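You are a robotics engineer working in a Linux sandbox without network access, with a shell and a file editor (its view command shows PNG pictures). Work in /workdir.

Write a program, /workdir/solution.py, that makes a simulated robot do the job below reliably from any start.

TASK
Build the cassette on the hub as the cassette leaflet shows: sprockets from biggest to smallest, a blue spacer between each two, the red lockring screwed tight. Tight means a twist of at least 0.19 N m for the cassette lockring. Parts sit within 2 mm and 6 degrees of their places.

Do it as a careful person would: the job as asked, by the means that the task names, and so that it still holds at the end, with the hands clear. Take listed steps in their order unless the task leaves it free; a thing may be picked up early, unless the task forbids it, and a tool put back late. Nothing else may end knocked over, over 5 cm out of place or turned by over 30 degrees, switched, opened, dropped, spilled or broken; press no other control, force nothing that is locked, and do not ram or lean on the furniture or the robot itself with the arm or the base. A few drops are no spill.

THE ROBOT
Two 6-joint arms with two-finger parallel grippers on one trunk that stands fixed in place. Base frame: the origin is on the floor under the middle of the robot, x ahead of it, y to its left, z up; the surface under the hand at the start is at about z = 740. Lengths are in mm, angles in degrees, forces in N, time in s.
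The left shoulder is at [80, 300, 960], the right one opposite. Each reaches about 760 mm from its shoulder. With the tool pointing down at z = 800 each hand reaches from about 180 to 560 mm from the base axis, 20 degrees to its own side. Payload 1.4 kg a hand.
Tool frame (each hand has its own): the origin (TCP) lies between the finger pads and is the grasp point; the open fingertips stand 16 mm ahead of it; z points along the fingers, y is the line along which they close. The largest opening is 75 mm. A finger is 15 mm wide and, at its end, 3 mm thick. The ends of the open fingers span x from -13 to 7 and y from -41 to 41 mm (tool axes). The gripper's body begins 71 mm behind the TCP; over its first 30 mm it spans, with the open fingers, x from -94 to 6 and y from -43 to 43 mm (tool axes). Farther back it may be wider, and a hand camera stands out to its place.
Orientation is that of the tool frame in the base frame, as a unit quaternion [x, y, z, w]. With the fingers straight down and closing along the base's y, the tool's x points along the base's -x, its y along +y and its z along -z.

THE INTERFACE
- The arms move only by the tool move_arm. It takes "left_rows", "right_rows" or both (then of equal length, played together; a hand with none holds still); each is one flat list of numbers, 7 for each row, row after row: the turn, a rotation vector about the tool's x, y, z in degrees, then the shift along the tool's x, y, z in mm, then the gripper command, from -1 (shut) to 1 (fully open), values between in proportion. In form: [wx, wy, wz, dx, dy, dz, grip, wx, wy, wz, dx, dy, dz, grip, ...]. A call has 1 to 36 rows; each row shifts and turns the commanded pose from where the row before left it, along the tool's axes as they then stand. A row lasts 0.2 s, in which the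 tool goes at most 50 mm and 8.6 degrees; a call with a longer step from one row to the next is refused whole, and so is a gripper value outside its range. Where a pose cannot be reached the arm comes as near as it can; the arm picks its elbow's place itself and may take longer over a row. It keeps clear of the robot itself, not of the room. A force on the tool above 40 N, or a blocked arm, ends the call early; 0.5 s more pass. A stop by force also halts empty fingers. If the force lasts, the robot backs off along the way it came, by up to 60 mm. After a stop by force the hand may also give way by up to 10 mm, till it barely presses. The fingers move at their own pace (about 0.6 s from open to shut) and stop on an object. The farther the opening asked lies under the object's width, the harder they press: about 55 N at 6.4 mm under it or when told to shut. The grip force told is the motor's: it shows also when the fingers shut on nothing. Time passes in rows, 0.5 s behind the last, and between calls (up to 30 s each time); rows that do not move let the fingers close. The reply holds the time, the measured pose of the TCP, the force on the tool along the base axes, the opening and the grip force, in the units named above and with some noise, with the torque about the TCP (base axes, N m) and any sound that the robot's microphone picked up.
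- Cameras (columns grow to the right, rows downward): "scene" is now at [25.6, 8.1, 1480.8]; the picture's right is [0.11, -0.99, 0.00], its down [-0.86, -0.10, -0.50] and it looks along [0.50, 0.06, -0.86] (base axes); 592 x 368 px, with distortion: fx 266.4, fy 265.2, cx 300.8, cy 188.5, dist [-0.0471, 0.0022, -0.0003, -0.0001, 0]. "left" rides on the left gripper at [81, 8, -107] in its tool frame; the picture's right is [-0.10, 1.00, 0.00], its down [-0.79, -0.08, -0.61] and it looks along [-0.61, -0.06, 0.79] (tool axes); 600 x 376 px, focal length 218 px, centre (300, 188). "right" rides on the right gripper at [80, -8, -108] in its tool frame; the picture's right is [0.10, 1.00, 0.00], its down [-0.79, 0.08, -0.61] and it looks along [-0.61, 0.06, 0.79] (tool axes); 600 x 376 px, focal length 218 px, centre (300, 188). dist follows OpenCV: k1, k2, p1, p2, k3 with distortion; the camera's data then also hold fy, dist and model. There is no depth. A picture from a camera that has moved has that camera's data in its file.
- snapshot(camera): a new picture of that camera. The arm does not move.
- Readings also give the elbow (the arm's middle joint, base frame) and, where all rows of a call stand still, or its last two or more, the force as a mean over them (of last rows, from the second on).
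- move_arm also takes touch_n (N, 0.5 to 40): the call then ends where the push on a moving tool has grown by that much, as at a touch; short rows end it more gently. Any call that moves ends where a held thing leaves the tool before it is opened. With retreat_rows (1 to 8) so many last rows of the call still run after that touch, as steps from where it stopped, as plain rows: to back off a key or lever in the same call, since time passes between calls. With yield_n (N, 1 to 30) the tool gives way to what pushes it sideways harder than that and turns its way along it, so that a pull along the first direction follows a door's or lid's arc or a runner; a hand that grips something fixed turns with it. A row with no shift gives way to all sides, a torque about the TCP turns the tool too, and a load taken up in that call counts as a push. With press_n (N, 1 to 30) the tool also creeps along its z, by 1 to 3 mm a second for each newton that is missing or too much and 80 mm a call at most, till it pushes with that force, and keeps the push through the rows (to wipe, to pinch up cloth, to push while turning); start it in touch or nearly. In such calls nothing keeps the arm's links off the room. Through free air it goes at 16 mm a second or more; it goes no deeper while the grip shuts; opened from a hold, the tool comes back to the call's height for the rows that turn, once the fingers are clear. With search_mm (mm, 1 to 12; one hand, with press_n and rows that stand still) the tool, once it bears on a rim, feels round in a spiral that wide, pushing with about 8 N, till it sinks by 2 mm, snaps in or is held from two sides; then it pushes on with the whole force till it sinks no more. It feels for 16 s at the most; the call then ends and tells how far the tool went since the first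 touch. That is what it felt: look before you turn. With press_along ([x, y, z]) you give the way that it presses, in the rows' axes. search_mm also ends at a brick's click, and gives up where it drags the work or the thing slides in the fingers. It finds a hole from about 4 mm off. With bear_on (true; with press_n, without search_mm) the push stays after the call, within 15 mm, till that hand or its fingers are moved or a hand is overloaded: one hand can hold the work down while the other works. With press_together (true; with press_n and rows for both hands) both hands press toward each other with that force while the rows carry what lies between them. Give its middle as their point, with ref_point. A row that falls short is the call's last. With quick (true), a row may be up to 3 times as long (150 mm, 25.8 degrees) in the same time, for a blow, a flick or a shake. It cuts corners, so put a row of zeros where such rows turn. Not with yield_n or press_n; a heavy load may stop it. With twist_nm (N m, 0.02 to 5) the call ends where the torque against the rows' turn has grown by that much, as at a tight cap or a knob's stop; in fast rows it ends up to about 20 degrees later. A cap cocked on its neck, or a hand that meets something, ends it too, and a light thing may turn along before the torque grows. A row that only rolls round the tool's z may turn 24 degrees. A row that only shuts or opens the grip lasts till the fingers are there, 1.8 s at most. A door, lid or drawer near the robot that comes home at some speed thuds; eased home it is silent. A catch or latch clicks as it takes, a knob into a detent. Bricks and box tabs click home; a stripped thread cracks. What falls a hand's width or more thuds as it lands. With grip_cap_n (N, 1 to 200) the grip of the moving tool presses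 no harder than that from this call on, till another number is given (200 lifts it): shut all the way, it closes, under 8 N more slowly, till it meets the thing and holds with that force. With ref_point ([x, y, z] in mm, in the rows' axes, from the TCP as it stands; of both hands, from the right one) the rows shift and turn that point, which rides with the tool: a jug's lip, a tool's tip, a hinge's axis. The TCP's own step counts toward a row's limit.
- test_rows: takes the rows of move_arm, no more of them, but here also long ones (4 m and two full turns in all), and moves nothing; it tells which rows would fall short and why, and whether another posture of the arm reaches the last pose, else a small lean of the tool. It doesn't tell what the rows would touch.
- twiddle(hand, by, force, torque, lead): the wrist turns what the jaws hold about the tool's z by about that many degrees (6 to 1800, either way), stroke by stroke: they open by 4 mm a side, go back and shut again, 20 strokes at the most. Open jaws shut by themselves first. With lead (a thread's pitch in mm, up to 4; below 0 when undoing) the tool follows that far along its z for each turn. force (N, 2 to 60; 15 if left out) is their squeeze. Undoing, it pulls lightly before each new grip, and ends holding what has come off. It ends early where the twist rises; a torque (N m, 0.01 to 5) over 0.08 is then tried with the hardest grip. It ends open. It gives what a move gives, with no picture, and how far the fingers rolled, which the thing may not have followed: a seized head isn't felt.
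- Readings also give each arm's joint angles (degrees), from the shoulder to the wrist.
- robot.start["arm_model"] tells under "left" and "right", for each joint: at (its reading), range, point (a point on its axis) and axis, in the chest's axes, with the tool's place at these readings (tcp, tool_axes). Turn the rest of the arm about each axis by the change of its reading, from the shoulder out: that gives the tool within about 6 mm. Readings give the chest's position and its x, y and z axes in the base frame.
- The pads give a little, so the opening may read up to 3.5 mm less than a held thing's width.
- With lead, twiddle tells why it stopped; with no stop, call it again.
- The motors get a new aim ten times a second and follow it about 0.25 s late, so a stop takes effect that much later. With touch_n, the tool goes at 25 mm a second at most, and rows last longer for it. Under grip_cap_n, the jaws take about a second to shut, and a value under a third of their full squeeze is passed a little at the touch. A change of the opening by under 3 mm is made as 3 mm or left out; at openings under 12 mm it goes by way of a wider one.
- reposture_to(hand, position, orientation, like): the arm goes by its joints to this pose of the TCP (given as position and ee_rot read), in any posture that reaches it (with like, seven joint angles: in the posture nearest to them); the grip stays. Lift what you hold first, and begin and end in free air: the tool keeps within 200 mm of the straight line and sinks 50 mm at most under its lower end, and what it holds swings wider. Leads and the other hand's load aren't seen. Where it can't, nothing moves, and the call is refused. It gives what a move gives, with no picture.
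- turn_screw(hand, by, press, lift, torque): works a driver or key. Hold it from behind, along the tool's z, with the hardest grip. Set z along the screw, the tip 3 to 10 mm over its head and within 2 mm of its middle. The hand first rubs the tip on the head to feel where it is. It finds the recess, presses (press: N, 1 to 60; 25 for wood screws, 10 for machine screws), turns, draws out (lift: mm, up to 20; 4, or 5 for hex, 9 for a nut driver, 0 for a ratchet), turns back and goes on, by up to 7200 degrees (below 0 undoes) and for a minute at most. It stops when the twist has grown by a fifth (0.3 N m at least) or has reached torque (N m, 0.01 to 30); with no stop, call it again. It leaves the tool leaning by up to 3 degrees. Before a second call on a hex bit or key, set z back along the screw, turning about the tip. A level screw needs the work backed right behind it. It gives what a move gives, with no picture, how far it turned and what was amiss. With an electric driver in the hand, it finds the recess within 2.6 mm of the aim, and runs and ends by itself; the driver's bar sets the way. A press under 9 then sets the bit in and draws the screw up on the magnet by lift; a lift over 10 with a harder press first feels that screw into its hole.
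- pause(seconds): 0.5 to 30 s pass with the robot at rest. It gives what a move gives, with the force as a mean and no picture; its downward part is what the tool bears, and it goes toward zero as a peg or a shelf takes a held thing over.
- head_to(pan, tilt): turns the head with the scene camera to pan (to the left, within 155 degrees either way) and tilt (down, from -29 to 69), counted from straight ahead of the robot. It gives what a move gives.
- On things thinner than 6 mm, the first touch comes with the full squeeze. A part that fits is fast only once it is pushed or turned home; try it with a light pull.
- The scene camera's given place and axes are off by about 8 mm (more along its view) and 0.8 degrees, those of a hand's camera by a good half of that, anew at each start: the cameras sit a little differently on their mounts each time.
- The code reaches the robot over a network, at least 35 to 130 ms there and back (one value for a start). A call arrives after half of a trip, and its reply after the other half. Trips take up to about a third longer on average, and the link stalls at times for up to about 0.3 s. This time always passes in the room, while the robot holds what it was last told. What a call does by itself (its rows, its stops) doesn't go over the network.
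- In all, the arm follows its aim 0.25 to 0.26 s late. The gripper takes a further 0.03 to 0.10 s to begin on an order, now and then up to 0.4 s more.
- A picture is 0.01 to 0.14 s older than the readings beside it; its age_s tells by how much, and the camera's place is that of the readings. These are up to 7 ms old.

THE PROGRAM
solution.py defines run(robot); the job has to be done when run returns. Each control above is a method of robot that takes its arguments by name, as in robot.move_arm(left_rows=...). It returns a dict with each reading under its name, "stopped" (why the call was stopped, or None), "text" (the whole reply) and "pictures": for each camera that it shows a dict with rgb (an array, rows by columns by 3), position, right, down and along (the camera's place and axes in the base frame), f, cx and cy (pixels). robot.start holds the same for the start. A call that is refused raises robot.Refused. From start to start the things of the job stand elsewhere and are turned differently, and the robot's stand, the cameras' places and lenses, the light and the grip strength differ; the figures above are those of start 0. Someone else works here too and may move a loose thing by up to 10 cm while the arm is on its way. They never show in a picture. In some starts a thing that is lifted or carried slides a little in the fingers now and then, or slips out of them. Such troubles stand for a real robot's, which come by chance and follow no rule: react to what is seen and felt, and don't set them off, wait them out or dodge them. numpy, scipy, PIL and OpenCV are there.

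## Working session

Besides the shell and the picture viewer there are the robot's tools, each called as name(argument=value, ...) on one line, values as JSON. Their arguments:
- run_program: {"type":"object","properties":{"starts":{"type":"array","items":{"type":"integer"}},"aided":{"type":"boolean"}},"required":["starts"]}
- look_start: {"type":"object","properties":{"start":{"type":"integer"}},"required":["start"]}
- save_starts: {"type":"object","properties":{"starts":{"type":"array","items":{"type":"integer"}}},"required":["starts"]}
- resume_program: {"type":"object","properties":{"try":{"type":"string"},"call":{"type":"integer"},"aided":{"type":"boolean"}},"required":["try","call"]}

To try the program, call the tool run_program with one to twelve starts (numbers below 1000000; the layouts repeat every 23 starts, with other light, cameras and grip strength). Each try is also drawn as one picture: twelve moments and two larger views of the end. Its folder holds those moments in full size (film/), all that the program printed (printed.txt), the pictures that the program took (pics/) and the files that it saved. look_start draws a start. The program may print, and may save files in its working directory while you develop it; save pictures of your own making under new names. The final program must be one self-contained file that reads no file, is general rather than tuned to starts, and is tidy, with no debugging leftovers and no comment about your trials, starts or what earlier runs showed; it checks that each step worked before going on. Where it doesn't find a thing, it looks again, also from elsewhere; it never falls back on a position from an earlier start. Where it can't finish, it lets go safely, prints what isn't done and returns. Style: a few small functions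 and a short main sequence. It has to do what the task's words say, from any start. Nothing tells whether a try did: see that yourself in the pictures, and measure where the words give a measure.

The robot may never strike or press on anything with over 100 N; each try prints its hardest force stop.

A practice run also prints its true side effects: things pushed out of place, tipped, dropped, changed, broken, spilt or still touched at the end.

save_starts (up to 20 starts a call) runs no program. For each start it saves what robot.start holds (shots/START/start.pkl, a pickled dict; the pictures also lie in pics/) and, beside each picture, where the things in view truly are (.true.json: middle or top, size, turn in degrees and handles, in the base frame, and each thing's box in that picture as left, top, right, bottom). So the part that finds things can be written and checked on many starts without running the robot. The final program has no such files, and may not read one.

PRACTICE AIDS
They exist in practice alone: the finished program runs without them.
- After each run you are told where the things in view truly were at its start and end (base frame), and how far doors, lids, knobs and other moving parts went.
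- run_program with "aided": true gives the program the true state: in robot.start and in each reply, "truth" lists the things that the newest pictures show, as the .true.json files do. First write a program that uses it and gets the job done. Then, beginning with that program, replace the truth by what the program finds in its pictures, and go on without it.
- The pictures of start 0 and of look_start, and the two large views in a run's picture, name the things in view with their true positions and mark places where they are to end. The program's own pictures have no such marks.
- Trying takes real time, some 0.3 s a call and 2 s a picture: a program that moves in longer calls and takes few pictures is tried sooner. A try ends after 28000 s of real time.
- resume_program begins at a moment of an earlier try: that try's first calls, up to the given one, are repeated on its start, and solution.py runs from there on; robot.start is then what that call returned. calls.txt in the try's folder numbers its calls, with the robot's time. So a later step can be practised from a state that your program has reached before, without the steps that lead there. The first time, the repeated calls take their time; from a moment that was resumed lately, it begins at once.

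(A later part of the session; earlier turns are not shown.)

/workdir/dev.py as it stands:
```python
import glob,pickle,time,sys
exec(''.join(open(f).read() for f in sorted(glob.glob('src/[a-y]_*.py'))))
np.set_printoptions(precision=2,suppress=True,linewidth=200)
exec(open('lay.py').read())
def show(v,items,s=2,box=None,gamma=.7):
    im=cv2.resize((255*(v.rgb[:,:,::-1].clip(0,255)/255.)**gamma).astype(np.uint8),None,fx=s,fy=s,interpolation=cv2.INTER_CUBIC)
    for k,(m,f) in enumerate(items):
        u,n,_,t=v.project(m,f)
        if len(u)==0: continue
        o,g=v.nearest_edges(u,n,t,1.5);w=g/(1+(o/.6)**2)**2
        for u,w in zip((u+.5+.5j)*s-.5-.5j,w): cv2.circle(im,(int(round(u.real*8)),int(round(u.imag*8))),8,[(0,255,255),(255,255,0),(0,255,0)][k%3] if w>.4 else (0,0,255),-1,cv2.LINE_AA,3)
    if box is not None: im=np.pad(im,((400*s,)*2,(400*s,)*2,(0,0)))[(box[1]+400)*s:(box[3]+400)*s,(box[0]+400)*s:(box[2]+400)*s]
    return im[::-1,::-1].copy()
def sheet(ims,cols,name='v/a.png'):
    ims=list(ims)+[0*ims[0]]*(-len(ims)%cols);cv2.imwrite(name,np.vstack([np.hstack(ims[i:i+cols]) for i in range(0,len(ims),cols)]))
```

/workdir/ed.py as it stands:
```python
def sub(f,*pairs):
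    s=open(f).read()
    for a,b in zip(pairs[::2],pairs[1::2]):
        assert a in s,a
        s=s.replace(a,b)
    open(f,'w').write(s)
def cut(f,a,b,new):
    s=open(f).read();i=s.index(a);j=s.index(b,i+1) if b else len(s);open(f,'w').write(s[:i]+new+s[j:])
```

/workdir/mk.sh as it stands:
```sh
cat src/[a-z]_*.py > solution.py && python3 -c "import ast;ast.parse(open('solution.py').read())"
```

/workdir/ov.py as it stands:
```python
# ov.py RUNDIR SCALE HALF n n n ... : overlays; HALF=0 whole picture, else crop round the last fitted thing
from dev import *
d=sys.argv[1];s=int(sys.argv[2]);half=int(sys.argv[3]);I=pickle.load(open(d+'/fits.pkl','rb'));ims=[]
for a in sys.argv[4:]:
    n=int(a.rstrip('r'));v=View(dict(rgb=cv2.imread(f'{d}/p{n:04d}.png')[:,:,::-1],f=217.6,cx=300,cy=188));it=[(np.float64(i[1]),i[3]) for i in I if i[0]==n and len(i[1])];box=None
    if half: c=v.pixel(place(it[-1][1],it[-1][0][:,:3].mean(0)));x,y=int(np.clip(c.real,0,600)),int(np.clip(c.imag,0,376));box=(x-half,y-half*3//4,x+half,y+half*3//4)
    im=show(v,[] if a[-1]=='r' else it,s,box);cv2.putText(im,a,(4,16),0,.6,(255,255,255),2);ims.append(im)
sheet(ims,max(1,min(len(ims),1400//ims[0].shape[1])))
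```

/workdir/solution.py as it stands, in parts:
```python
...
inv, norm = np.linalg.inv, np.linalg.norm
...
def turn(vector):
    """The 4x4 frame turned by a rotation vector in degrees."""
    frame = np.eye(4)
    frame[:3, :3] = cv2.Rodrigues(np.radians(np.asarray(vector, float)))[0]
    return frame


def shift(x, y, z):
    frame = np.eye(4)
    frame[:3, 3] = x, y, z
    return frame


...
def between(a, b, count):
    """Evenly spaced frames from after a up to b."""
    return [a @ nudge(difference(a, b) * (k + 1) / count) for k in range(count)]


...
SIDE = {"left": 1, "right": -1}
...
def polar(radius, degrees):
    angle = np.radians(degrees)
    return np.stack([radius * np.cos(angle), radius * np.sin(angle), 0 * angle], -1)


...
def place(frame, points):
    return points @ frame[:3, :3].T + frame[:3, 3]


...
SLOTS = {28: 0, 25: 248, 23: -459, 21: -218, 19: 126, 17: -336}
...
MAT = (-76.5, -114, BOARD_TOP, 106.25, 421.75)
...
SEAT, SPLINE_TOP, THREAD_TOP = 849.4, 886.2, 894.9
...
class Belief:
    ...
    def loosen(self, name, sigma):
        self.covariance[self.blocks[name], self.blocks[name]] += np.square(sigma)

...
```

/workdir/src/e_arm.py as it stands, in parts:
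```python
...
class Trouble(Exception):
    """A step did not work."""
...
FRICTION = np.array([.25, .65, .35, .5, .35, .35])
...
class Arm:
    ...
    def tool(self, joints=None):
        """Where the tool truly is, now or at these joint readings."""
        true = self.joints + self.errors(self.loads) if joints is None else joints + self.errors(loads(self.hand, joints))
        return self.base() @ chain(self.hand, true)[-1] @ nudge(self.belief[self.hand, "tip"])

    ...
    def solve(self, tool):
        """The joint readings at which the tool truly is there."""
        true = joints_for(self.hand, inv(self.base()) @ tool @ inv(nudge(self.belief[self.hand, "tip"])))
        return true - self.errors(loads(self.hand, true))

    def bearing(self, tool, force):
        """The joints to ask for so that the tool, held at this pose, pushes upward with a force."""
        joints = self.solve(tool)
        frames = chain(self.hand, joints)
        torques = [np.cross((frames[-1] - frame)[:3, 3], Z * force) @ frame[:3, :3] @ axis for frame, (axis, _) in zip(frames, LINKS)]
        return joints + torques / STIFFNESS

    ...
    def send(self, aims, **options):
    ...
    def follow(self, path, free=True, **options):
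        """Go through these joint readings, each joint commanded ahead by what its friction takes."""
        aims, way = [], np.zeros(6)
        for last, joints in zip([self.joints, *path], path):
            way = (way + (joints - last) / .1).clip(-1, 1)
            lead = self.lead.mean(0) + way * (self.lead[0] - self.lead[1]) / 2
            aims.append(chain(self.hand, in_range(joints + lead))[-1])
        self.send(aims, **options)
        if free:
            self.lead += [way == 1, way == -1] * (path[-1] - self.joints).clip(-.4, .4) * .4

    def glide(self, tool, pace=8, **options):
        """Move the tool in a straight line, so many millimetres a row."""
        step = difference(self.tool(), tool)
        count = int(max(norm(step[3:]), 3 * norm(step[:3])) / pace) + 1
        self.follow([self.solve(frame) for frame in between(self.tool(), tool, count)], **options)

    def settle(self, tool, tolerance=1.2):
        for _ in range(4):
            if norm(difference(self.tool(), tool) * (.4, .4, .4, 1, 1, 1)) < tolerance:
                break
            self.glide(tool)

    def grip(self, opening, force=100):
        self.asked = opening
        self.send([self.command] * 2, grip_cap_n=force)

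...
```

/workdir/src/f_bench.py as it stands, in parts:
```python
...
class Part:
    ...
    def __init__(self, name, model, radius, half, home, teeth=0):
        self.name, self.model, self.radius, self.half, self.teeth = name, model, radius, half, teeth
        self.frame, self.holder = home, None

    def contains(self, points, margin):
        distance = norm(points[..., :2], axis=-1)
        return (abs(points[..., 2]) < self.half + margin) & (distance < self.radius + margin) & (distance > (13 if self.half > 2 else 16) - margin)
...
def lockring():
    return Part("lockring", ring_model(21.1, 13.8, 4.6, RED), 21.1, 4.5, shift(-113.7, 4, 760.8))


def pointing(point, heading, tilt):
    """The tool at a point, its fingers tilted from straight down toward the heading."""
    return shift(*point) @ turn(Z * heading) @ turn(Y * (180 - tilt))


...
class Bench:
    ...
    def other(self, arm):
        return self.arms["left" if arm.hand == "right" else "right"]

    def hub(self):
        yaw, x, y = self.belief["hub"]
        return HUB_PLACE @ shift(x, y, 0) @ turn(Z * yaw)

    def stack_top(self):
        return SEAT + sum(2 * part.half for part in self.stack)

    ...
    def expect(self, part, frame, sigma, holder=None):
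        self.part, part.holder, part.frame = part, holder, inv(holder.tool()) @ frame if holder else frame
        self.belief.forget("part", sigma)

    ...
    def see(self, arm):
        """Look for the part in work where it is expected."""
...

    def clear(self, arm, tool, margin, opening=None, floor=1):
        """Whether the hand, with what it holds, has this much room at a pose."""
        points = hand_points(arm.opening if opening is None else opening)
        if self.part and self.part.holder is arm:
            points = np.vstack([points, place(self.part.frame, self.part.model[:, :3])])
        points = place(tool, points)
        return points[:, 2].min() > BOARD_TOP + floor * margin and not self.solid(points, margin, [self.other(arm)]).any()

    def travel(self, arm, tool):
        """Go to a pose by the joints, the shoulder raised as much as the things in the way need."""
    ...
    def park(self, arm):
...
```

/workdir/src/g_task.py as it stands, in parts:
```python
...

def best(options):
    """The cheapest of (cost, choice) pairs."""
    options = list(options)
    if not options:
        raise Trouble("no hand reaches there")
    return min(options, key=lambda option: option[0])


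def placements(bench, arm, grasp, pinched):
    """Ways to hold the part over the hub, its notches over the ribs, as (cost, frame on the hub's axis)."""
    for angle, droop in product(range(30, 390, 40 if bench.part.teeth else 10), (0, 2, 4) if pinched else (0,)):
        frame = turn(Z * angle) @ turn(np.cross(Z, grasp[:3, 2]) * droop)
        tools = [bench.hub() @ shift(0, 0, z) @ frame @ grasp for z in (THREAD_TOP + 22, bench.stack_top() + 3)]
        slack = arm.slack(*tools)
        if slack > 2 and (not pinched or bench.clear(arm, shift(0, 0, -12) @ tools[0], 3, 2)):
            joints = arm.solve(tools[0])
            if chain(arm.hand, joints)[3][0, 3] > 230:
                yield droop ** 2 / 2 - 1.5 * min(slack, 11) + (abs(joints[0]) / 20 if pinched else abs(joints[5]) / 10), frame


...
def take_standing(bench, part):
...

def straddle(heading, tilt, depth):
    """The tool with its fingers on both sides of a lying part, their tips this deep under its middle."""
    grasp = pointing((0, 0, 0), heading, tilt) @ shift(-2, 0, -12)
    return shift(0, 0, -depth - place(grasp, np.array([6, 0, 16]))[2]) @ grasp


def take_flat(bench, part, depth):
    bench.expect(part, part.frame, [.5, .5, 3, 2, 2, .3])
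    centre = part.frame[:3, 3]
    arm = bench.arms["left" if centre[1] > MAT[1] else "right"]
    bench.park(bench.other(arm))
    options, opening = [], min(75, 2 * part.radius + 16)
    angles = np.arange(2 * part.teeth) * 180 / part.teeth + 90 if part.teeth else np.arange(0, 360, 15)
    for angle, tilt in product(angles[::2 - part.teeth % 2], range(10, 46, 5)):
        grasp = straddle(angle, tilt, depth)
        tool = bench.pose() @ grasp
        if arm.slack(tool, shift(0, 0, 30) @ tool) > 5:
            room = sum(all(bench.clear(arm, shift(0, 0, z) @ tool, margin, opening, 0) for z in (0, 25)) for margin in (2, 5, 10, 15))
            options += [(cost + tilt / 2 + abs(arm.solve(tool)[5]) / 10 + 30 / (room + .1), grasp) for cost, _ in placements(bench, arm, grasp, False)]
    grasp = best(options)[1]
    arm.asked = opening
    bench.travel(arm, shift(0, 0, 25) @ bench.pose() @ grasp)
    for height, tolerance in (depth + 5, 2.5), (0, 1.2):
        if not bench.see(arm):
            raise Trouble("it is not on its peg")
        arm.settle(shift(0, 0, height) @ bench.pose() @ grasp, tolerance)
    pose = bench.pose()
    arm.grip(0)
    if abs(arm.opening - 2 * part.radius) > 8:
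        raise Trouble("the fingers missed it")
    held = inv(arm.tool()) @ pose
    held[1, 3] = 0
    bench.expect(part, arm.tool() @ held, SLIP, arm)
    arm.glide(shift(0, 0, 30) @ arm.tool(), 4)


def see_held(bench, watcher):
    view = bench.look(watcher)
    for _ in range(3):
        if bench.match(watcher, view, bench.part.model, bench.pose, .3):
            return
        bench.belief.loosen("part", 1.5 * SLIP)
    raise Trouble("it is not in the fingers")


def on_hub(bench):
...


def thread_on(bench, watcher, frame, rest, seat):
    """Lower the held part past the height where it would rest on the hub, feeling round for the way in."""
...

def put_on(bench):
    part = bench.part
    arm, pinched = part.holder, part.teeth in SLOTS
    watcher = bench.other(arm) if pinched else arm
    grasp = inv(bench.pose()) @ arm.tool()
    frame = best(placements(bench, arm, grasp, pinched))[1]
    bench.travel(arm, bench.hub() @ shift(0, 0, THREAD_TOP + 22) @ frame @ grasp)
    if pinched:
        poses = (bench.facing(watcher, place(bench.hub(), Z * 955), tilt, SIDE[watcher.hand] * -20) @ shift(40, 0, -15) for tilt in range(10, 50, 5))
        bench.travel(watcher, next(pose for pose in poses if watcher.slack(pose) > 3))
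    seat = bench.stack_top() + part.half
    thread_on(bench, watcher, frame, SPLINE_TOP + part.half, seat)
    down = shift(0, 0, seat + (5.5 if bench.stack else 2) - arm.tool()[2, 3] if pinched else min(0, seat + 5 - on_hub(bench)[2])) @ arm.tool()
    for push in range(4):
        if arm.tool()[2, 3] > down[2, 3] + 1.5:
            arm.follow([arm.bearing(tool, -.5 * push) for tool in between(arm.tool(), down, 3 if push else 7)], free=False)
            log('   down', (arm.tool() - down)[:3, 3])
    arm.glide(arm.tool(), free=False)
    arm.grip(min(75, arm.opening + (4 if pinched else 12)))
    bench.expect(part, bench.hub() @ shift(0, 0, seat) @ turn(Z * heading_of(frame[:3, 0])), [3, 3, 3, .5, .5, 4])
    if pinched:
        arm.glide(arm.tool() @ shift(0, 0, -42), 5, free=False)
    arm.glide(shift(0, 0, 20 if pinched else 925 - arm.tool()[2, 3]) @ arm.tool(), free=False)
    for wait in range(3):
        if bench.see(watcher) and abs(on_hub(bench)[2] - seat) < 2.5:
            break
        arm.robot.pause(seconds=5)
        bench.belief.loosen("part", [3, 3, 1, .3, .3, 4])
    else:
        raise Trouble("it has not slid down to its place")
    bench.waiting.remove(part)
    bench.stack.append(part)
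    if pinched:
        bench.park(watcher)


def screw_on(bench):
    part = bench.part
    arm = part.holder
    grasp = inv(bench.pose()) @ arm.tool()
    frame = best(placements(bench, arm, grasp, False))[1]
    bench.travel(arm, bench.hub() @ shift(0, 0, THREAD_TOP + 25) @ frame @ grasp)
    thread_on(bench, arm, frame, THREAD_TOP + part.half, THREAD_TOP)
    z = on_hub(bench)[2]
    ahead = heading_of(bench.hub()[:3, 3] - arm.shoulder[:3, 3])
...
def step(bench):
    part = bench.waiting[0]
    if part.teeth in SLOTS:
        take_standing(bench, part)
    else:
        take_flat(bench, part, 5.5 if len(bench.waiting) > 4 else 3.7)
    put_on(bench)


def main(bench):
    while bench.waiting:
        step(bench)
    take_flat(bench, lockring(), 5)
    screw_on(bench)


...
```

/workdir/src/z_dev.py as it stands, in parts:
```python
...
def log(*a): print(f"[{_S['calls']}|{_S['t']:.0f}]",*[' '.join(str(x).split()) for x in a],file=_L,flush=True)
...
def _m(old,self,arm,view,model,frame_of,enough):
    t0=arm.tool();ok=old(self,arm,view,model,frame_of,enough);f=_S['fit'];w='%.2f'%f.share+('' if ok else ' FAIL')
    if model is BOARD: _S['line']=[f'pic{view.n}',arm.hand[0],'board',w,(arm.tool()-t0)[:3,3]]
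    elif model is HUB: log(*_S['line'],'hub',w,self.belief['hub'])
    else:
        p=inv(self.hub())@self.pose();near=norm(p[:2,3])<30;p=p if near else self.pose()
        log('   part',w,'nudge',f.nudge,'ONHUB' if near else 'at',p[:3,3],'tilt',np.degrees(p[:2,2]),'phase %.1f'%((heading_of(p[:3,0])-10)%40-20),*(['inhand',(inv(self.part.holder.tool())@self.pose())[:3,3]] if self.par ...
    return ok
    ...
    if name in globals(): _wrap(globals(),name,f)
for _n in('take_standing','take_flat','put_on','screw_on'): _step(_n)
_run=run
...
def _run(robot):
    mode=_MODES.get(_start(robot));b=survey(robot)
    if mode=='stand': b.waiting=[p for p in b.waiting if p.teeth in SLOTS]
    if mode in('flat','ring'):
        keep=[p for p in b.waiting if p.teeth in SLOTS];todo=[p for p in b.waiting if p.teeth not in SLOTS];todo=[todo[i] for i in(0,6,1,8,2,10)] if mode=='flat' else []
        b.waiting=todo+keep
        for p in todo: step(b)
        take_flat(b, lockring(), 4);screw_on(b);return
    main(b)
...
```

```bash
cd /workdir && mkdir -p old && cp -r src old/src_pinch && cat > x.py <<'E'
from ed import *
f='src/g_task.py'
cut(f,'def placements','def see_held','''def straddle(heading, tilt, depth):
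    """The tool with its fingers on both sides of a lying part, their tips this deep under its middle."""
    grasp = pointing((0, 0, 0), heading, tilt) @ shift(-2, 0, -12)
    return shift(0, 0, -depth - place(grasp, np.array([6, 0, 16]))[2]) @ grasp


def grasps(part, depth):
    """Ways to hold a part by its edge, as (cost, tool frame in the part's frame).

    A sprocket that is too wide for the fingers is held by two teeth, five teeth apart."""
    if part.teeth in SLOTS:
        for angle, tilt in product((np.arange(part.teeth) + .5) * 360 / part.teeth, (30, 35, 40, 45)):
            yield abs(tilt - 37) / 2, pointing(polar(part.radius * np.cos(5 * np.pi / part.teeth), angle), angle, tilt - 90) @ shift(1, 0, -10.5)
    else:
        angles = np.arange(2 * part.teeth) * 180 / part.teeth + 90 if part.teeth else np.arange(0, 360, 15)
        for angle, tilt in product(angles[::2 - part.teeth % 2], range(10, 46, 5)):
            yield tilt / 2, straddle(angle, tilt, depth)


def strain(arm, *tools):
    """A cost for how near these poses bring the arm to its limits."""
    slack = arm.slack(*tools)
    return abs(arm.solve(tools[0])) @ (.05, 0, 0, 0, .05, .1) - 1.5 * min(slack, 12) if slack > 2 else np.inf


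def placements(bench, arm, grasp):
    """Ways to hold the part over the hub, its notches over the ribs, as (cost, frame on the hub's axis)."""
    for angle in range(30, 390, 40 if bench.part.teeth else 10):
        yield strain(arm, *[bench.hub() @ shift(0, 0, z) @ turn(Z * angle) @ grasp for z in (THREAD_TOP + 22, bench.stack_top() + 3)]), turn(Z * angle)


def ways_to_take(bench, depth):
    part, pose = bench.part, bench.pose()
    for arm, (cost, grasp) in product(bench.arms.values(), grasps(part, depth)):
        tools = [shift(0, 0, z) @ pose @ grasp for z in (0, 30)]
        cost += strain(arm, *tools) + 25 * abs(tools[0][2, 1]) + max(0, (MAT[1] - pose[1, 3]) * SIDE[arm.hand]) / 10
        if cost < np.inf and tools[0][2, 2] < -.4:
            room = sum(all(bench.clear(arm, tool, margin, part.opening, 0, ()) for tool in tools) for margin in (2, 5, 10, 15))
            yield cost + best(placements(bench, arm, grasp), np.inf)[0] + 30 / (room + .1), (arm, grasp)


SLIP = np.array([2.5, 7, 2.5, 2.5, .7, 2])


def take(bench, part, depth):
    bench.expect(part, part.frame, [2, 2, 4, .5, 2, 1] if part.teeth in SLOTS else [.5, .5, 3, 2, 2, .3])
    arm, grasp = best(ways_to_take(bench, depth))[1]
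    bench.park(bench.other(arm))
    arm.asked = part.opening
    bench.travel(arm, shift(0, 0, 25) @ bench.pose() @ grasp)
    for height, tolerance in (depth + 5, 2.5), (0, 1.2), (0, 1.5):
        if not bench.see(arm):
            raise Trouble("it is not there")
        arm.settle(shift(0, 0, height) @ bench.pose() @ grasp, tolerance)
    pose = bench.pose()
    arm.grip(0)
    if abs(arm.opening - part.width) > 8:
        raise Trouble("the fingers missed it")
    held = inv(arm.tool()) @ pose
    held[1, 3] = 0
    bench.expect(part, arm.tool() @ held, SLIP, arm)
    if part.teeth in SLOTS:
        see_held(bench, arm)
    arm.glide(shift(0, 0, 32) @ arm.tool(), 4, free=False)
    if part.teeth in SLOTS:
        see_held(bench, arm)


''')
cut(f,'def best','def straddle','''def best(options, limit=1e3):
    """The cheapest of (cost, choice) pairs."""
    option = min(options, key=lambda option: option[0], default=(np.inf, None))
    if option[0] > limit:
        raise Trouble("no hand reaches there")
    return option


''')
cut(f,'def put_on','def screw_on','''def put_on(bench):
    part = bench.part
    arm, pinched = part.holder, part.teeth in SLOTS
    grasp = inv(bench.pose()) @ arm.tool()
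    frame = best(placements(bench, arm, grasp))[1]
    bench.travel(arm, bench.hub() @ shift(0, 0, THREAD_TOP + (35 if pinched else 22)) @ frame @ grasp)
    seat = bench.stack_top() + part.half
    thread_on(bench, arm, frame, SPLINE_TOP + part.half, seat)
    down = shift(0, 0, min(0, seat + (8 if pinched else 5) - on_hub(bench)[2])) @ arm.tool()
    for push in range(4):
        if arm.tool()[2, 3] > down[2, 3] + 1.5:
            arm.follow([arm.bearing(tool, -.5 * push) for tool in between(arm.tool(), down, 3 if push else 7)], free=False)
            log('   down', (arm.tool() - down)[:3, 3])
    if pinched:
        bench.belief.loosen("part", SLIP / 3)
        see_held(bench, arm)
    arm.grip(min(75, arm.opening + 12))
    bench.expect(part, bench.hub() @ shift(0, 0, seat) @ frame, [3, 3, 3, .5, .5, 4])
    arm.glide(shift(0, 0, 925 - arm.tool()[2, 3]) @ arm.tool(), free=False)
    for wait in range(3):
        if bench.see(arm) and abs(on_hub(bench)[2] - seat) < 2.5:
            break
        arm.robot.pause(seconds=5)
        bench.belief.loosen("part", [3, 3, 1, .3, .3, 4])
    else:
        raise Trouble("it has not slid down to its place")
    bench.waiting.remove(part)
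    bench.stack.append(part)


''')
sub(f,'''    if part.teeth in SLOTS:
        take_standing(bench, part)
    else:
        take_flat(bench, part, 5.5 if len(bench.waiting) > 4 else 3.7)''','''    take(bench, part, 5.5 if len(bench.waiting) > 4 else 3.7)''','take_flat(bench, lockring(), 5)','take(bench, lockring(), 5)','placements(bench, arm, grasp, False)','placements(bench, arm, grasp)')
sub('src/f_bench.py','''        self.frame, self.holder = home, None
''','''        self.frame, self.holder = home, None
        self.width = 2 * radius * (np.sin(5 * np.pi / teeth) if teeth in SLOTS else 1)
        self.opening = min(75, self.width + 16)
''','def clear(self, arm, tool, margin, opening=None, floor=1):','def clear(self, arm, tool, margin, opening=None, floor=1, arms=None):','[self.other(arm)]).any()','[self.other(arm)] if arms is None else arms).any()')
sub('src/e_arm.py','''        self.send([self.command] * 2, grip_cap_n=force)''','''        self.follow([self.joints] * 2, grip_cap_n=force)''','''        if free:
            self.lead += [way == 1, way == -1] * (path[-1] - self.joints).clip(-.4, .4) * .4''','''        if free and self.joints[2] > 35:
            self.lead += [way == 1, way == -1] * (path[-1] - self.joints).clip(-.4, .4) * .4
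            self.lead = self.lead.clip([FRICTION - .5, -FRICTION - .5], [FRICTION + .5, .5 - FRICTION])''')
sub('src/z_dev.py',"('take_standing','take_flat','put_on','screw_on')","('take','put_on','screw_on')",'take_flat(b,','take(b,',"['inhand',(inv(self.part.holder.tool())@self.pose())[:3,3]]","['inhand',(inv(self.part.holder.tool())@self.pose())[:3,3],self.belief['part'][:3]]")
E
python3 x.py && sh mk.sh && echo "_MODES={0:'stand',7:'stand',4:'stand'}" >> solution.py
```

```text
(no output)
```

run_program(starts=[0,7,4])

```text
start 0: the program ran to its end; ended at 41 s after 27 calls; force stops 0; side effects: cs cog28 is still touched; picture: runs/017_start0/film.png
truly, at the start (base frame, mm): twenty-eight tooth sprocket middle [548.0, 152.0, 811.0], turned -85.0 degrees; cassette spacer middle [494.0, -98.0, 763.0], turned -85.0 degrees; twenty-five tooth sprocket middle [527.0, 400.0, 805.0], turned -85.0 degrees; cassette spacer middle [500.0, -173.0, 763.0], turned -85.0 degrees; twenty-three tooth sprocket middle [588.0, -305.0, 801.0], turned -85.0 degrees; cassette spacer middle [506.0, -247.0, 763.0], turned -85.0 degrees; twenty-one tooth sprocket middle [567.0, -65.0, 797.0], turned -85.0 degrees; cassette spacer middle [513.0, -322.0, 763.0], turned -85.0 degrees; nineteen tooth sprocket middle [537.0, 278.0, 793.0], turned -85.0 degrees; cassette spacer middle [419.0, -104.0, 763.0], turned -85.0 degrees; seventeen tooth sprocket middle [577.0, -182.0, 789.0], turned -85.0 degrees; cassette spacer middle [425.0, -179.0, 763.0], turned -85.0 degrees; fifteen tooth sprocket middle [420.0, 316.0, 763.0], turned 20.0 degrees; cassette spacer middle [432.0, -254.0, 763.0], turned -85.0 degrees; fourteen tooth sprocket middle [412.0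, 408.0, 763.0], turned 13.0 degrees; cassette spacer middle [438.0, -328.0, 763.0], turned -85.0 degrees
truly, at the end (base frame, mm): twenty-eight tooth sprocket middle [550.0, 152.0, 811.0], turned -102.0 degrees; cassette spacer middle [494.0, -98.0, 763.0], turned -85.0 degrees; twenty-five tooth sprocket middle [527.0, 400.0, 805.0], turned -85.0 degrees; cassette spacer middle [500.0, -173.0, 763.0], turned -85.0 degrees; twenty-three tooth sprocket middle [588.0, -305.0, 801.0], turned -85.0 degrees; cassette spacer middle [506.0, -247.0, 763.0], turned -85.0 degrees; twenty-one tooth sprocket middle [567.0, -65.0, 797.0], turned -85.0 degrees; cassette spacer middle [513.0, -322.0, 763.0], turned -85.0 degrees; nineteen tooth sprocket middle [537.0, 278.0, 793.0], turned -85.0 degrees; cassette spacer middle [419.0, -104.0, 763.0], turned -85.0 degrees; seventeen tooth sprocket middle [577.0, -182.0, 789.0], turned -85.0 degrees; cassette spacer middle [425.0, -179.0, 763.0], turned -85.0 degrees; fifteen tooth sprocket middle [420.0, 316.0, 763.0], turned 20.0 degrees; cassette spacer middle [432.0, -254.0, 763.0], turned -85.0 degrees; fourteen tooth sprocket middle [412.0, 408.0, 763.0], turned 13.0 degrees; cassette spacer middle [438.0, -328.0, 763.0], turned -85.0 degrees

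start 7: the program ran to its end; ended at 42 s after 28 calls; force stops 0; side effects: cs cog28 is still touched; picture: runs/017_start7/film.png
truly, at the start (base frame, mm): twenty-eight tooth sprocket middle [603.0, 51.0, 811.0], turned -85.0 degrees; cassette spacer middle [550.0, -199.0, 763.0], turned -85.0 degrees; twenty-five tooth sprocket middle [580.0, 298.0, 805.0], turned -85.0 degrees; cassette spacer middle [557.0, -274.0, 763.0], turned -85.0 degrees; twenty-three tooth sprocket middle [646.0, -406.0, 801.0], turned -85.0 degrees; cassette spacer middle [564.0, -349.0, 763.0], turned -85.0 degrees; twenty-one tooth sprocket middle [623.0, -166.0, 797.0], turned -85.0 degrees; cassette spacer middle [571.0, -423.0, 763.0], turned -85.0 degrees; nineteen tooth sprocket middle [591.0, 177.0, 793.0], turned -85.0 degrees; cassette spacer middle [475.0, -206.0, 763.0], turned -85.0 degrees; seventeen tooth sprocket middle [634.0, -283.0, 789.0], turned -85.0 degrees; cassette spacer middle [482.0, -281.0, 763.0], turned -85.0 degrees; fifteen tooth sprocket middle [474.0, 214.0, 763.0], turned 20.0 degrees; cassette spacer middle [489.0, -356.0, 763.0], turned -85.0 degrees; fourteen tooth sprocket middle [465.0, 305.0, 763.0], turned 13.0 degrees; cassette spacer middle [496.0, -430.0, 763.0], turned -85.0 degrees
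truly, at the end (base frame, mm): twenty-eight tooth sprocket middle [605.0, 50.0, 811.0], turned -105.0 degrees; cassette spacer middle [550.0, -199.0, 763.0], turned -85.0 degrees; twenty-five tooth sprocket middle [580.0, 298.0, 805.0], turned -85.0 degrees; cassette spacer middle [557.0, -274.0, 763.0], turned -85.0 degrees; twenty-three tooth sprocket middle [646.0, -406.0, 801.0], turned -85.0 degrees; cassette spacer middle [564.0, -349.0, 763.0], turned -85.0 degrees; twenty-one tooth sprocket middle [623.0, -166.0, 797.0], turned -85.0 degrees; cassette spacer middle [571.0, -424.0, 763.0], turned -85.0 degrees; nineteen tooth sprocket middle [591.0, 177.0, 793.0], turned -85.0 degrees; cassette spacer middle [476.0, -206.0, 763.0], turned -85.0 degrees; seventeen tooth sprocket middle [634.0, -283.0, 789.0], turned -85.0 degrees; cassette spacer middle [482.0, -281.0, 763.0], turned -85.0 degrees; fifteen tooth sprocket middle [474.0, 214.0, 763.0], turned 20.0 degrees; cassette spacer middle [489.0, -356.0, 763.0], turned -85.0 degrees; fourteen tooth sprocket middle [465.0, 305.0, 763.0], turned 13.0 degrees; cassette spacer middle [496.0, -430.0, 763.0], turned -85.0 degrees

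start 4: the program ran to its end; ended at 43 s after 28 calls; force stops 0; side effects: cs cog28 is still touched; picture: runs/017_start4/film.png
truly, at the start (base frame, mm): twenty-eight tooth sprocket middle [558.0, 98.0, 811.0], turned -92.0 degrees; cassette spacer middle [473.0, -144.0, 763.0], turned -92.0 degrees; twenty-five tooth sprocket middle [566.0, 346.0, 805.0], turned -92.0 degrees; cassette spacer middle [471.0, -219.0, 763.0], turned -92.0 degrees; twenty-three tooth sprocket middle [542.0, -361.0, 801.0], turned -92.0 degrees; cassette spacer middle [468.0, -294.0, 763.0], turned -92.0 degrees; twenty-one tooth sprocket middle [550.0, -120.0, 797.0], turned -92.0 degrees; cassette spacer middle [465.0, -369.0, 763.0], turned -92.0 degrees; nineteen tooth sprocket middle [562.0, 224.0, 793.0], turned -92.0 degrees; cassette spacer middle [398.0, -141.0, 763.0], turned -92.0 degrees; seventeen tooth sprocket middle [546.0, -238.0, 789.0], turned -92.0 degrees; cassette spacer middle [396.0, -216.0, 763.0], turned -92.0 degrees; fifteen tooth sprocket middle [450.0, 276.0, 763.0], turned 13.0 degrees; cassette spacer middle [393.0, -291.0, 763.0], turned -92.0 degrees; fourteen tooth sprocket middle [453.0, 368.0, 763.0], turned 6.0 degrees; cassette spacer middle [390.0, -366.0, 763.0], turned -92.0 degrees
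truly, at the end (base frame, mm): twenty-eight tooth sprocket middle [556.0, 98.0, 811.0], turned -76.0 degrees; cassette spacer middle [473.0, -144.0, 763.0], turned -92.0 degrees; twenty-five tooth sprocket middle [566.0, 346.0, 805.0], turned -92.0 degrees; cassette spacer middle [471.0, -219.0, 763.0], turned -92.0 degrees; twenty-three tooth sprocket middle [542.0, -361.0, 801.0], turned -92.0 degrees; cassette spacer middle [468.0, -294.0, 763.0], turned -92.0 degrees; twenty-one tooth sprocket middle [550.0, -120.0, 797.0], turned -92.0 degrees; cassette spacer middle [465.0, -369.0, 763.0], turned -92.0 degrees; nineteen tooth sprocket middle [562.0, 224.0, 793.0], turned -92.0 degrees; cassette spacer middle [398.0, -141.0, 763.0], turned -92.0 degrees; seventeen tooth sprocket middle [546.0, -238.0, 789.0], turned -92.0 degrees; cassette spacer middle [396.0, -216.0, 763.0], turned -92.0 degrees; fifteen tooth sprocket middle [450.0, 276.0, 763.0], turned 13.0 degrees; cassette spacer middle [393.0, -291.0, 763.0], turned -92.0 degrees; fourteen tooth sprocket middle [453.0, 368.0, 763.0], turned 6.0 degrees; cassette spacer middle [390.0, -366.0, 763.0], turned -92.0 degrees
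```

```bash
cd /workdir && for s in 0 7 4; do cat runs/017_start$s/log.txt | tail -n +7 | cut -c1-200; done; ls runs/017_start0
```

```text
[12|23] == take 28-tooth sprocket 5.5
[15|31] pic15 l board 0.47 [-2. -1.7 -0.4] hub 0.00 FAIL [-0.1 0.3 1. ]
[15|31] part 0.49 nudge [-0. 0.1 -0.1 2.4 2. -0.4] at [ -0.4 -0.9 810.5] tilt [-57.3 -0.1] phase -0.7
[16|32] settle l 1 [-0.6 -0.6 1.7]
[17|32] pic17 l board 0.48 [-0.1 0.6 0.1] hub 0.00 FAIL [-0.1 0.3 1. ]
[17|32] part 0.47 nudge [-0. -0. 0. 0.2 -0.2 -0.1] at [ -0.3 -0.1 810.6] tilt [-57.3 -0.1] phase -2.3
[21|36] settle l 4 [ 0.8 -0.1 3.7]
[22|36] pic22 l board 0.50 [ 0.1 -0. 0.1] hub 0.00 FAIL [-0.1 0.3 1. ]
[22|36] part 0.42 nudge [ 0. -0.1 0. -0.5 -0.1 -0.6] at [ -0. -0. 810.8] tilt [-57.3 -0. ] phase -3.8
[26|40] settle l 4 [0.6 0. 3.6]
[27|41] grip (0,) -> 0.0 42.2 q [-21. 30. 78. 34. 13. -20.]
[27|41] EXC [('main', 861), ('step', 855), ('<lambda>', 876), ('f', 934), ('take', 740)] Trouble('the fingers missed it')
[27|41] END real 63 cpu 6
[12|22] == take 28-tooth sprocket 5.5
[15|31] pic15 l board 0.51 [ 0.5 4.3 -0.5] hub 0.00 FAIL [-0.1 -0.1 1.6]
[15|31] part 0.42 nudge [-0.2 -0.4 -0. 0.7 -0. 0.2] at [ -0.4 -0. 810.8] tilt [-57.3 -0.1] phase -3.9
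[17|33] settle l 2 [0.1 0.5 0.2]
[18|33] pic18 l board 0.57 [-0. -0.4 0. ] hub 0.00 FAIL [-0.1 -0.1 1.6]
[18|33] part 0.43 nudge [-0.1 -0.1 -0.1 -0. -0.2 -0. ] at [ -0.3 0. 810.8] tilt [-57.3 -0.2] phase -4.9
[22|37] settle l 4 [0.8 1. 3. ]
[23|37] pic23 l board 0.59 [0.5 0.9 0.5] hub 0.00 FAIL [-0.1 -0.1 1.6]
[23|37] part 0.36 nudge [ 0. -0.1 0.1 -0.4 -0.2 -0.6] at [ -0.1 0.1 811. ] tilt [-57.3 -0.1] phase -6.1
[27|41] settle l 4 [-0.2 -0.6 2.8]
[28|42] grip (0,) -> 0.0 41.1 q [-19. 40. 69. 24. -5. -36.]
[28|42] EXC [('main', 861), ('step', 855), ('<lambda>', 876), ('f', 934), ('take', 740)] Trouble('the fingers missed it')
[28|42] END real 67 cpu 6
[12|23] == take 28-tooth sprocket 5.5
[15|32] pic15 l board 0.56 [ 0.8 -0.3 1.9] hub 0.00 FAIL [0.1 0.1 1.8]
[15|32] part 0.42 nudge [0.2 0.9 0.1 1.8 3.2 0.8] at [ -1.3 -0.9 810.8] tilt [-57.3 -0. ] phase 6.2
[17|35] settle l 2 [ 1.3 0. -0.3]
[18|35] pic18 l board 0.54 [-0.8 -1.3 -0.2] hub 0.00 FAIL [0.1 0.1 1.8]
[18|35] part 0.44 nudge [ 0.1 -0.1 0.1 -0.3 0.9 0.3] at [ -1.5 -2. 811. ] tilt [-57.3 0.1] phase 5.7
[22|38] settle l 4 [2. 0. 1.8]
[23|38] pic23 l board 0.50 [ 0.1 -0.1 0.4] hub 0.00 FAIL [0.1 0.1 1.8]
[23|38] part 0.37 nudge [ 0. 0.1 -0. 0.4 0.8 0.9] at [ -1.6 -1.9 810.9] tilt [-57.3 0.1] phase 6.1
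[27|42] settle l 4 [3.1 0.1 1.9]
[28|43] grip (0,) -> 0.0 41.1 q [-24. 42. 63. 40. 14. -21.]
[28|43] EXC [('main', 861), ('step', 855), ('<lambda>', 876), ('f', 934), ('take', 740)] Trouble('the fingers missed it')
[28|43] END real 63 cpu 6
calls.txt
film
film.png
fits.pkl
log.txt
p0002.png
p0004.png
p0006.png
p0008.png
p0010.png
p0012.png
p0015.png
p0017.png
p0022.png
pics
printed.txt
solution.py
state12.pkl
trace.pkl
```

```bash
cd /workdir && python3 ov.py runs/017_start0 3 110 17r 17 22r 22
```

```text
(no output)
```

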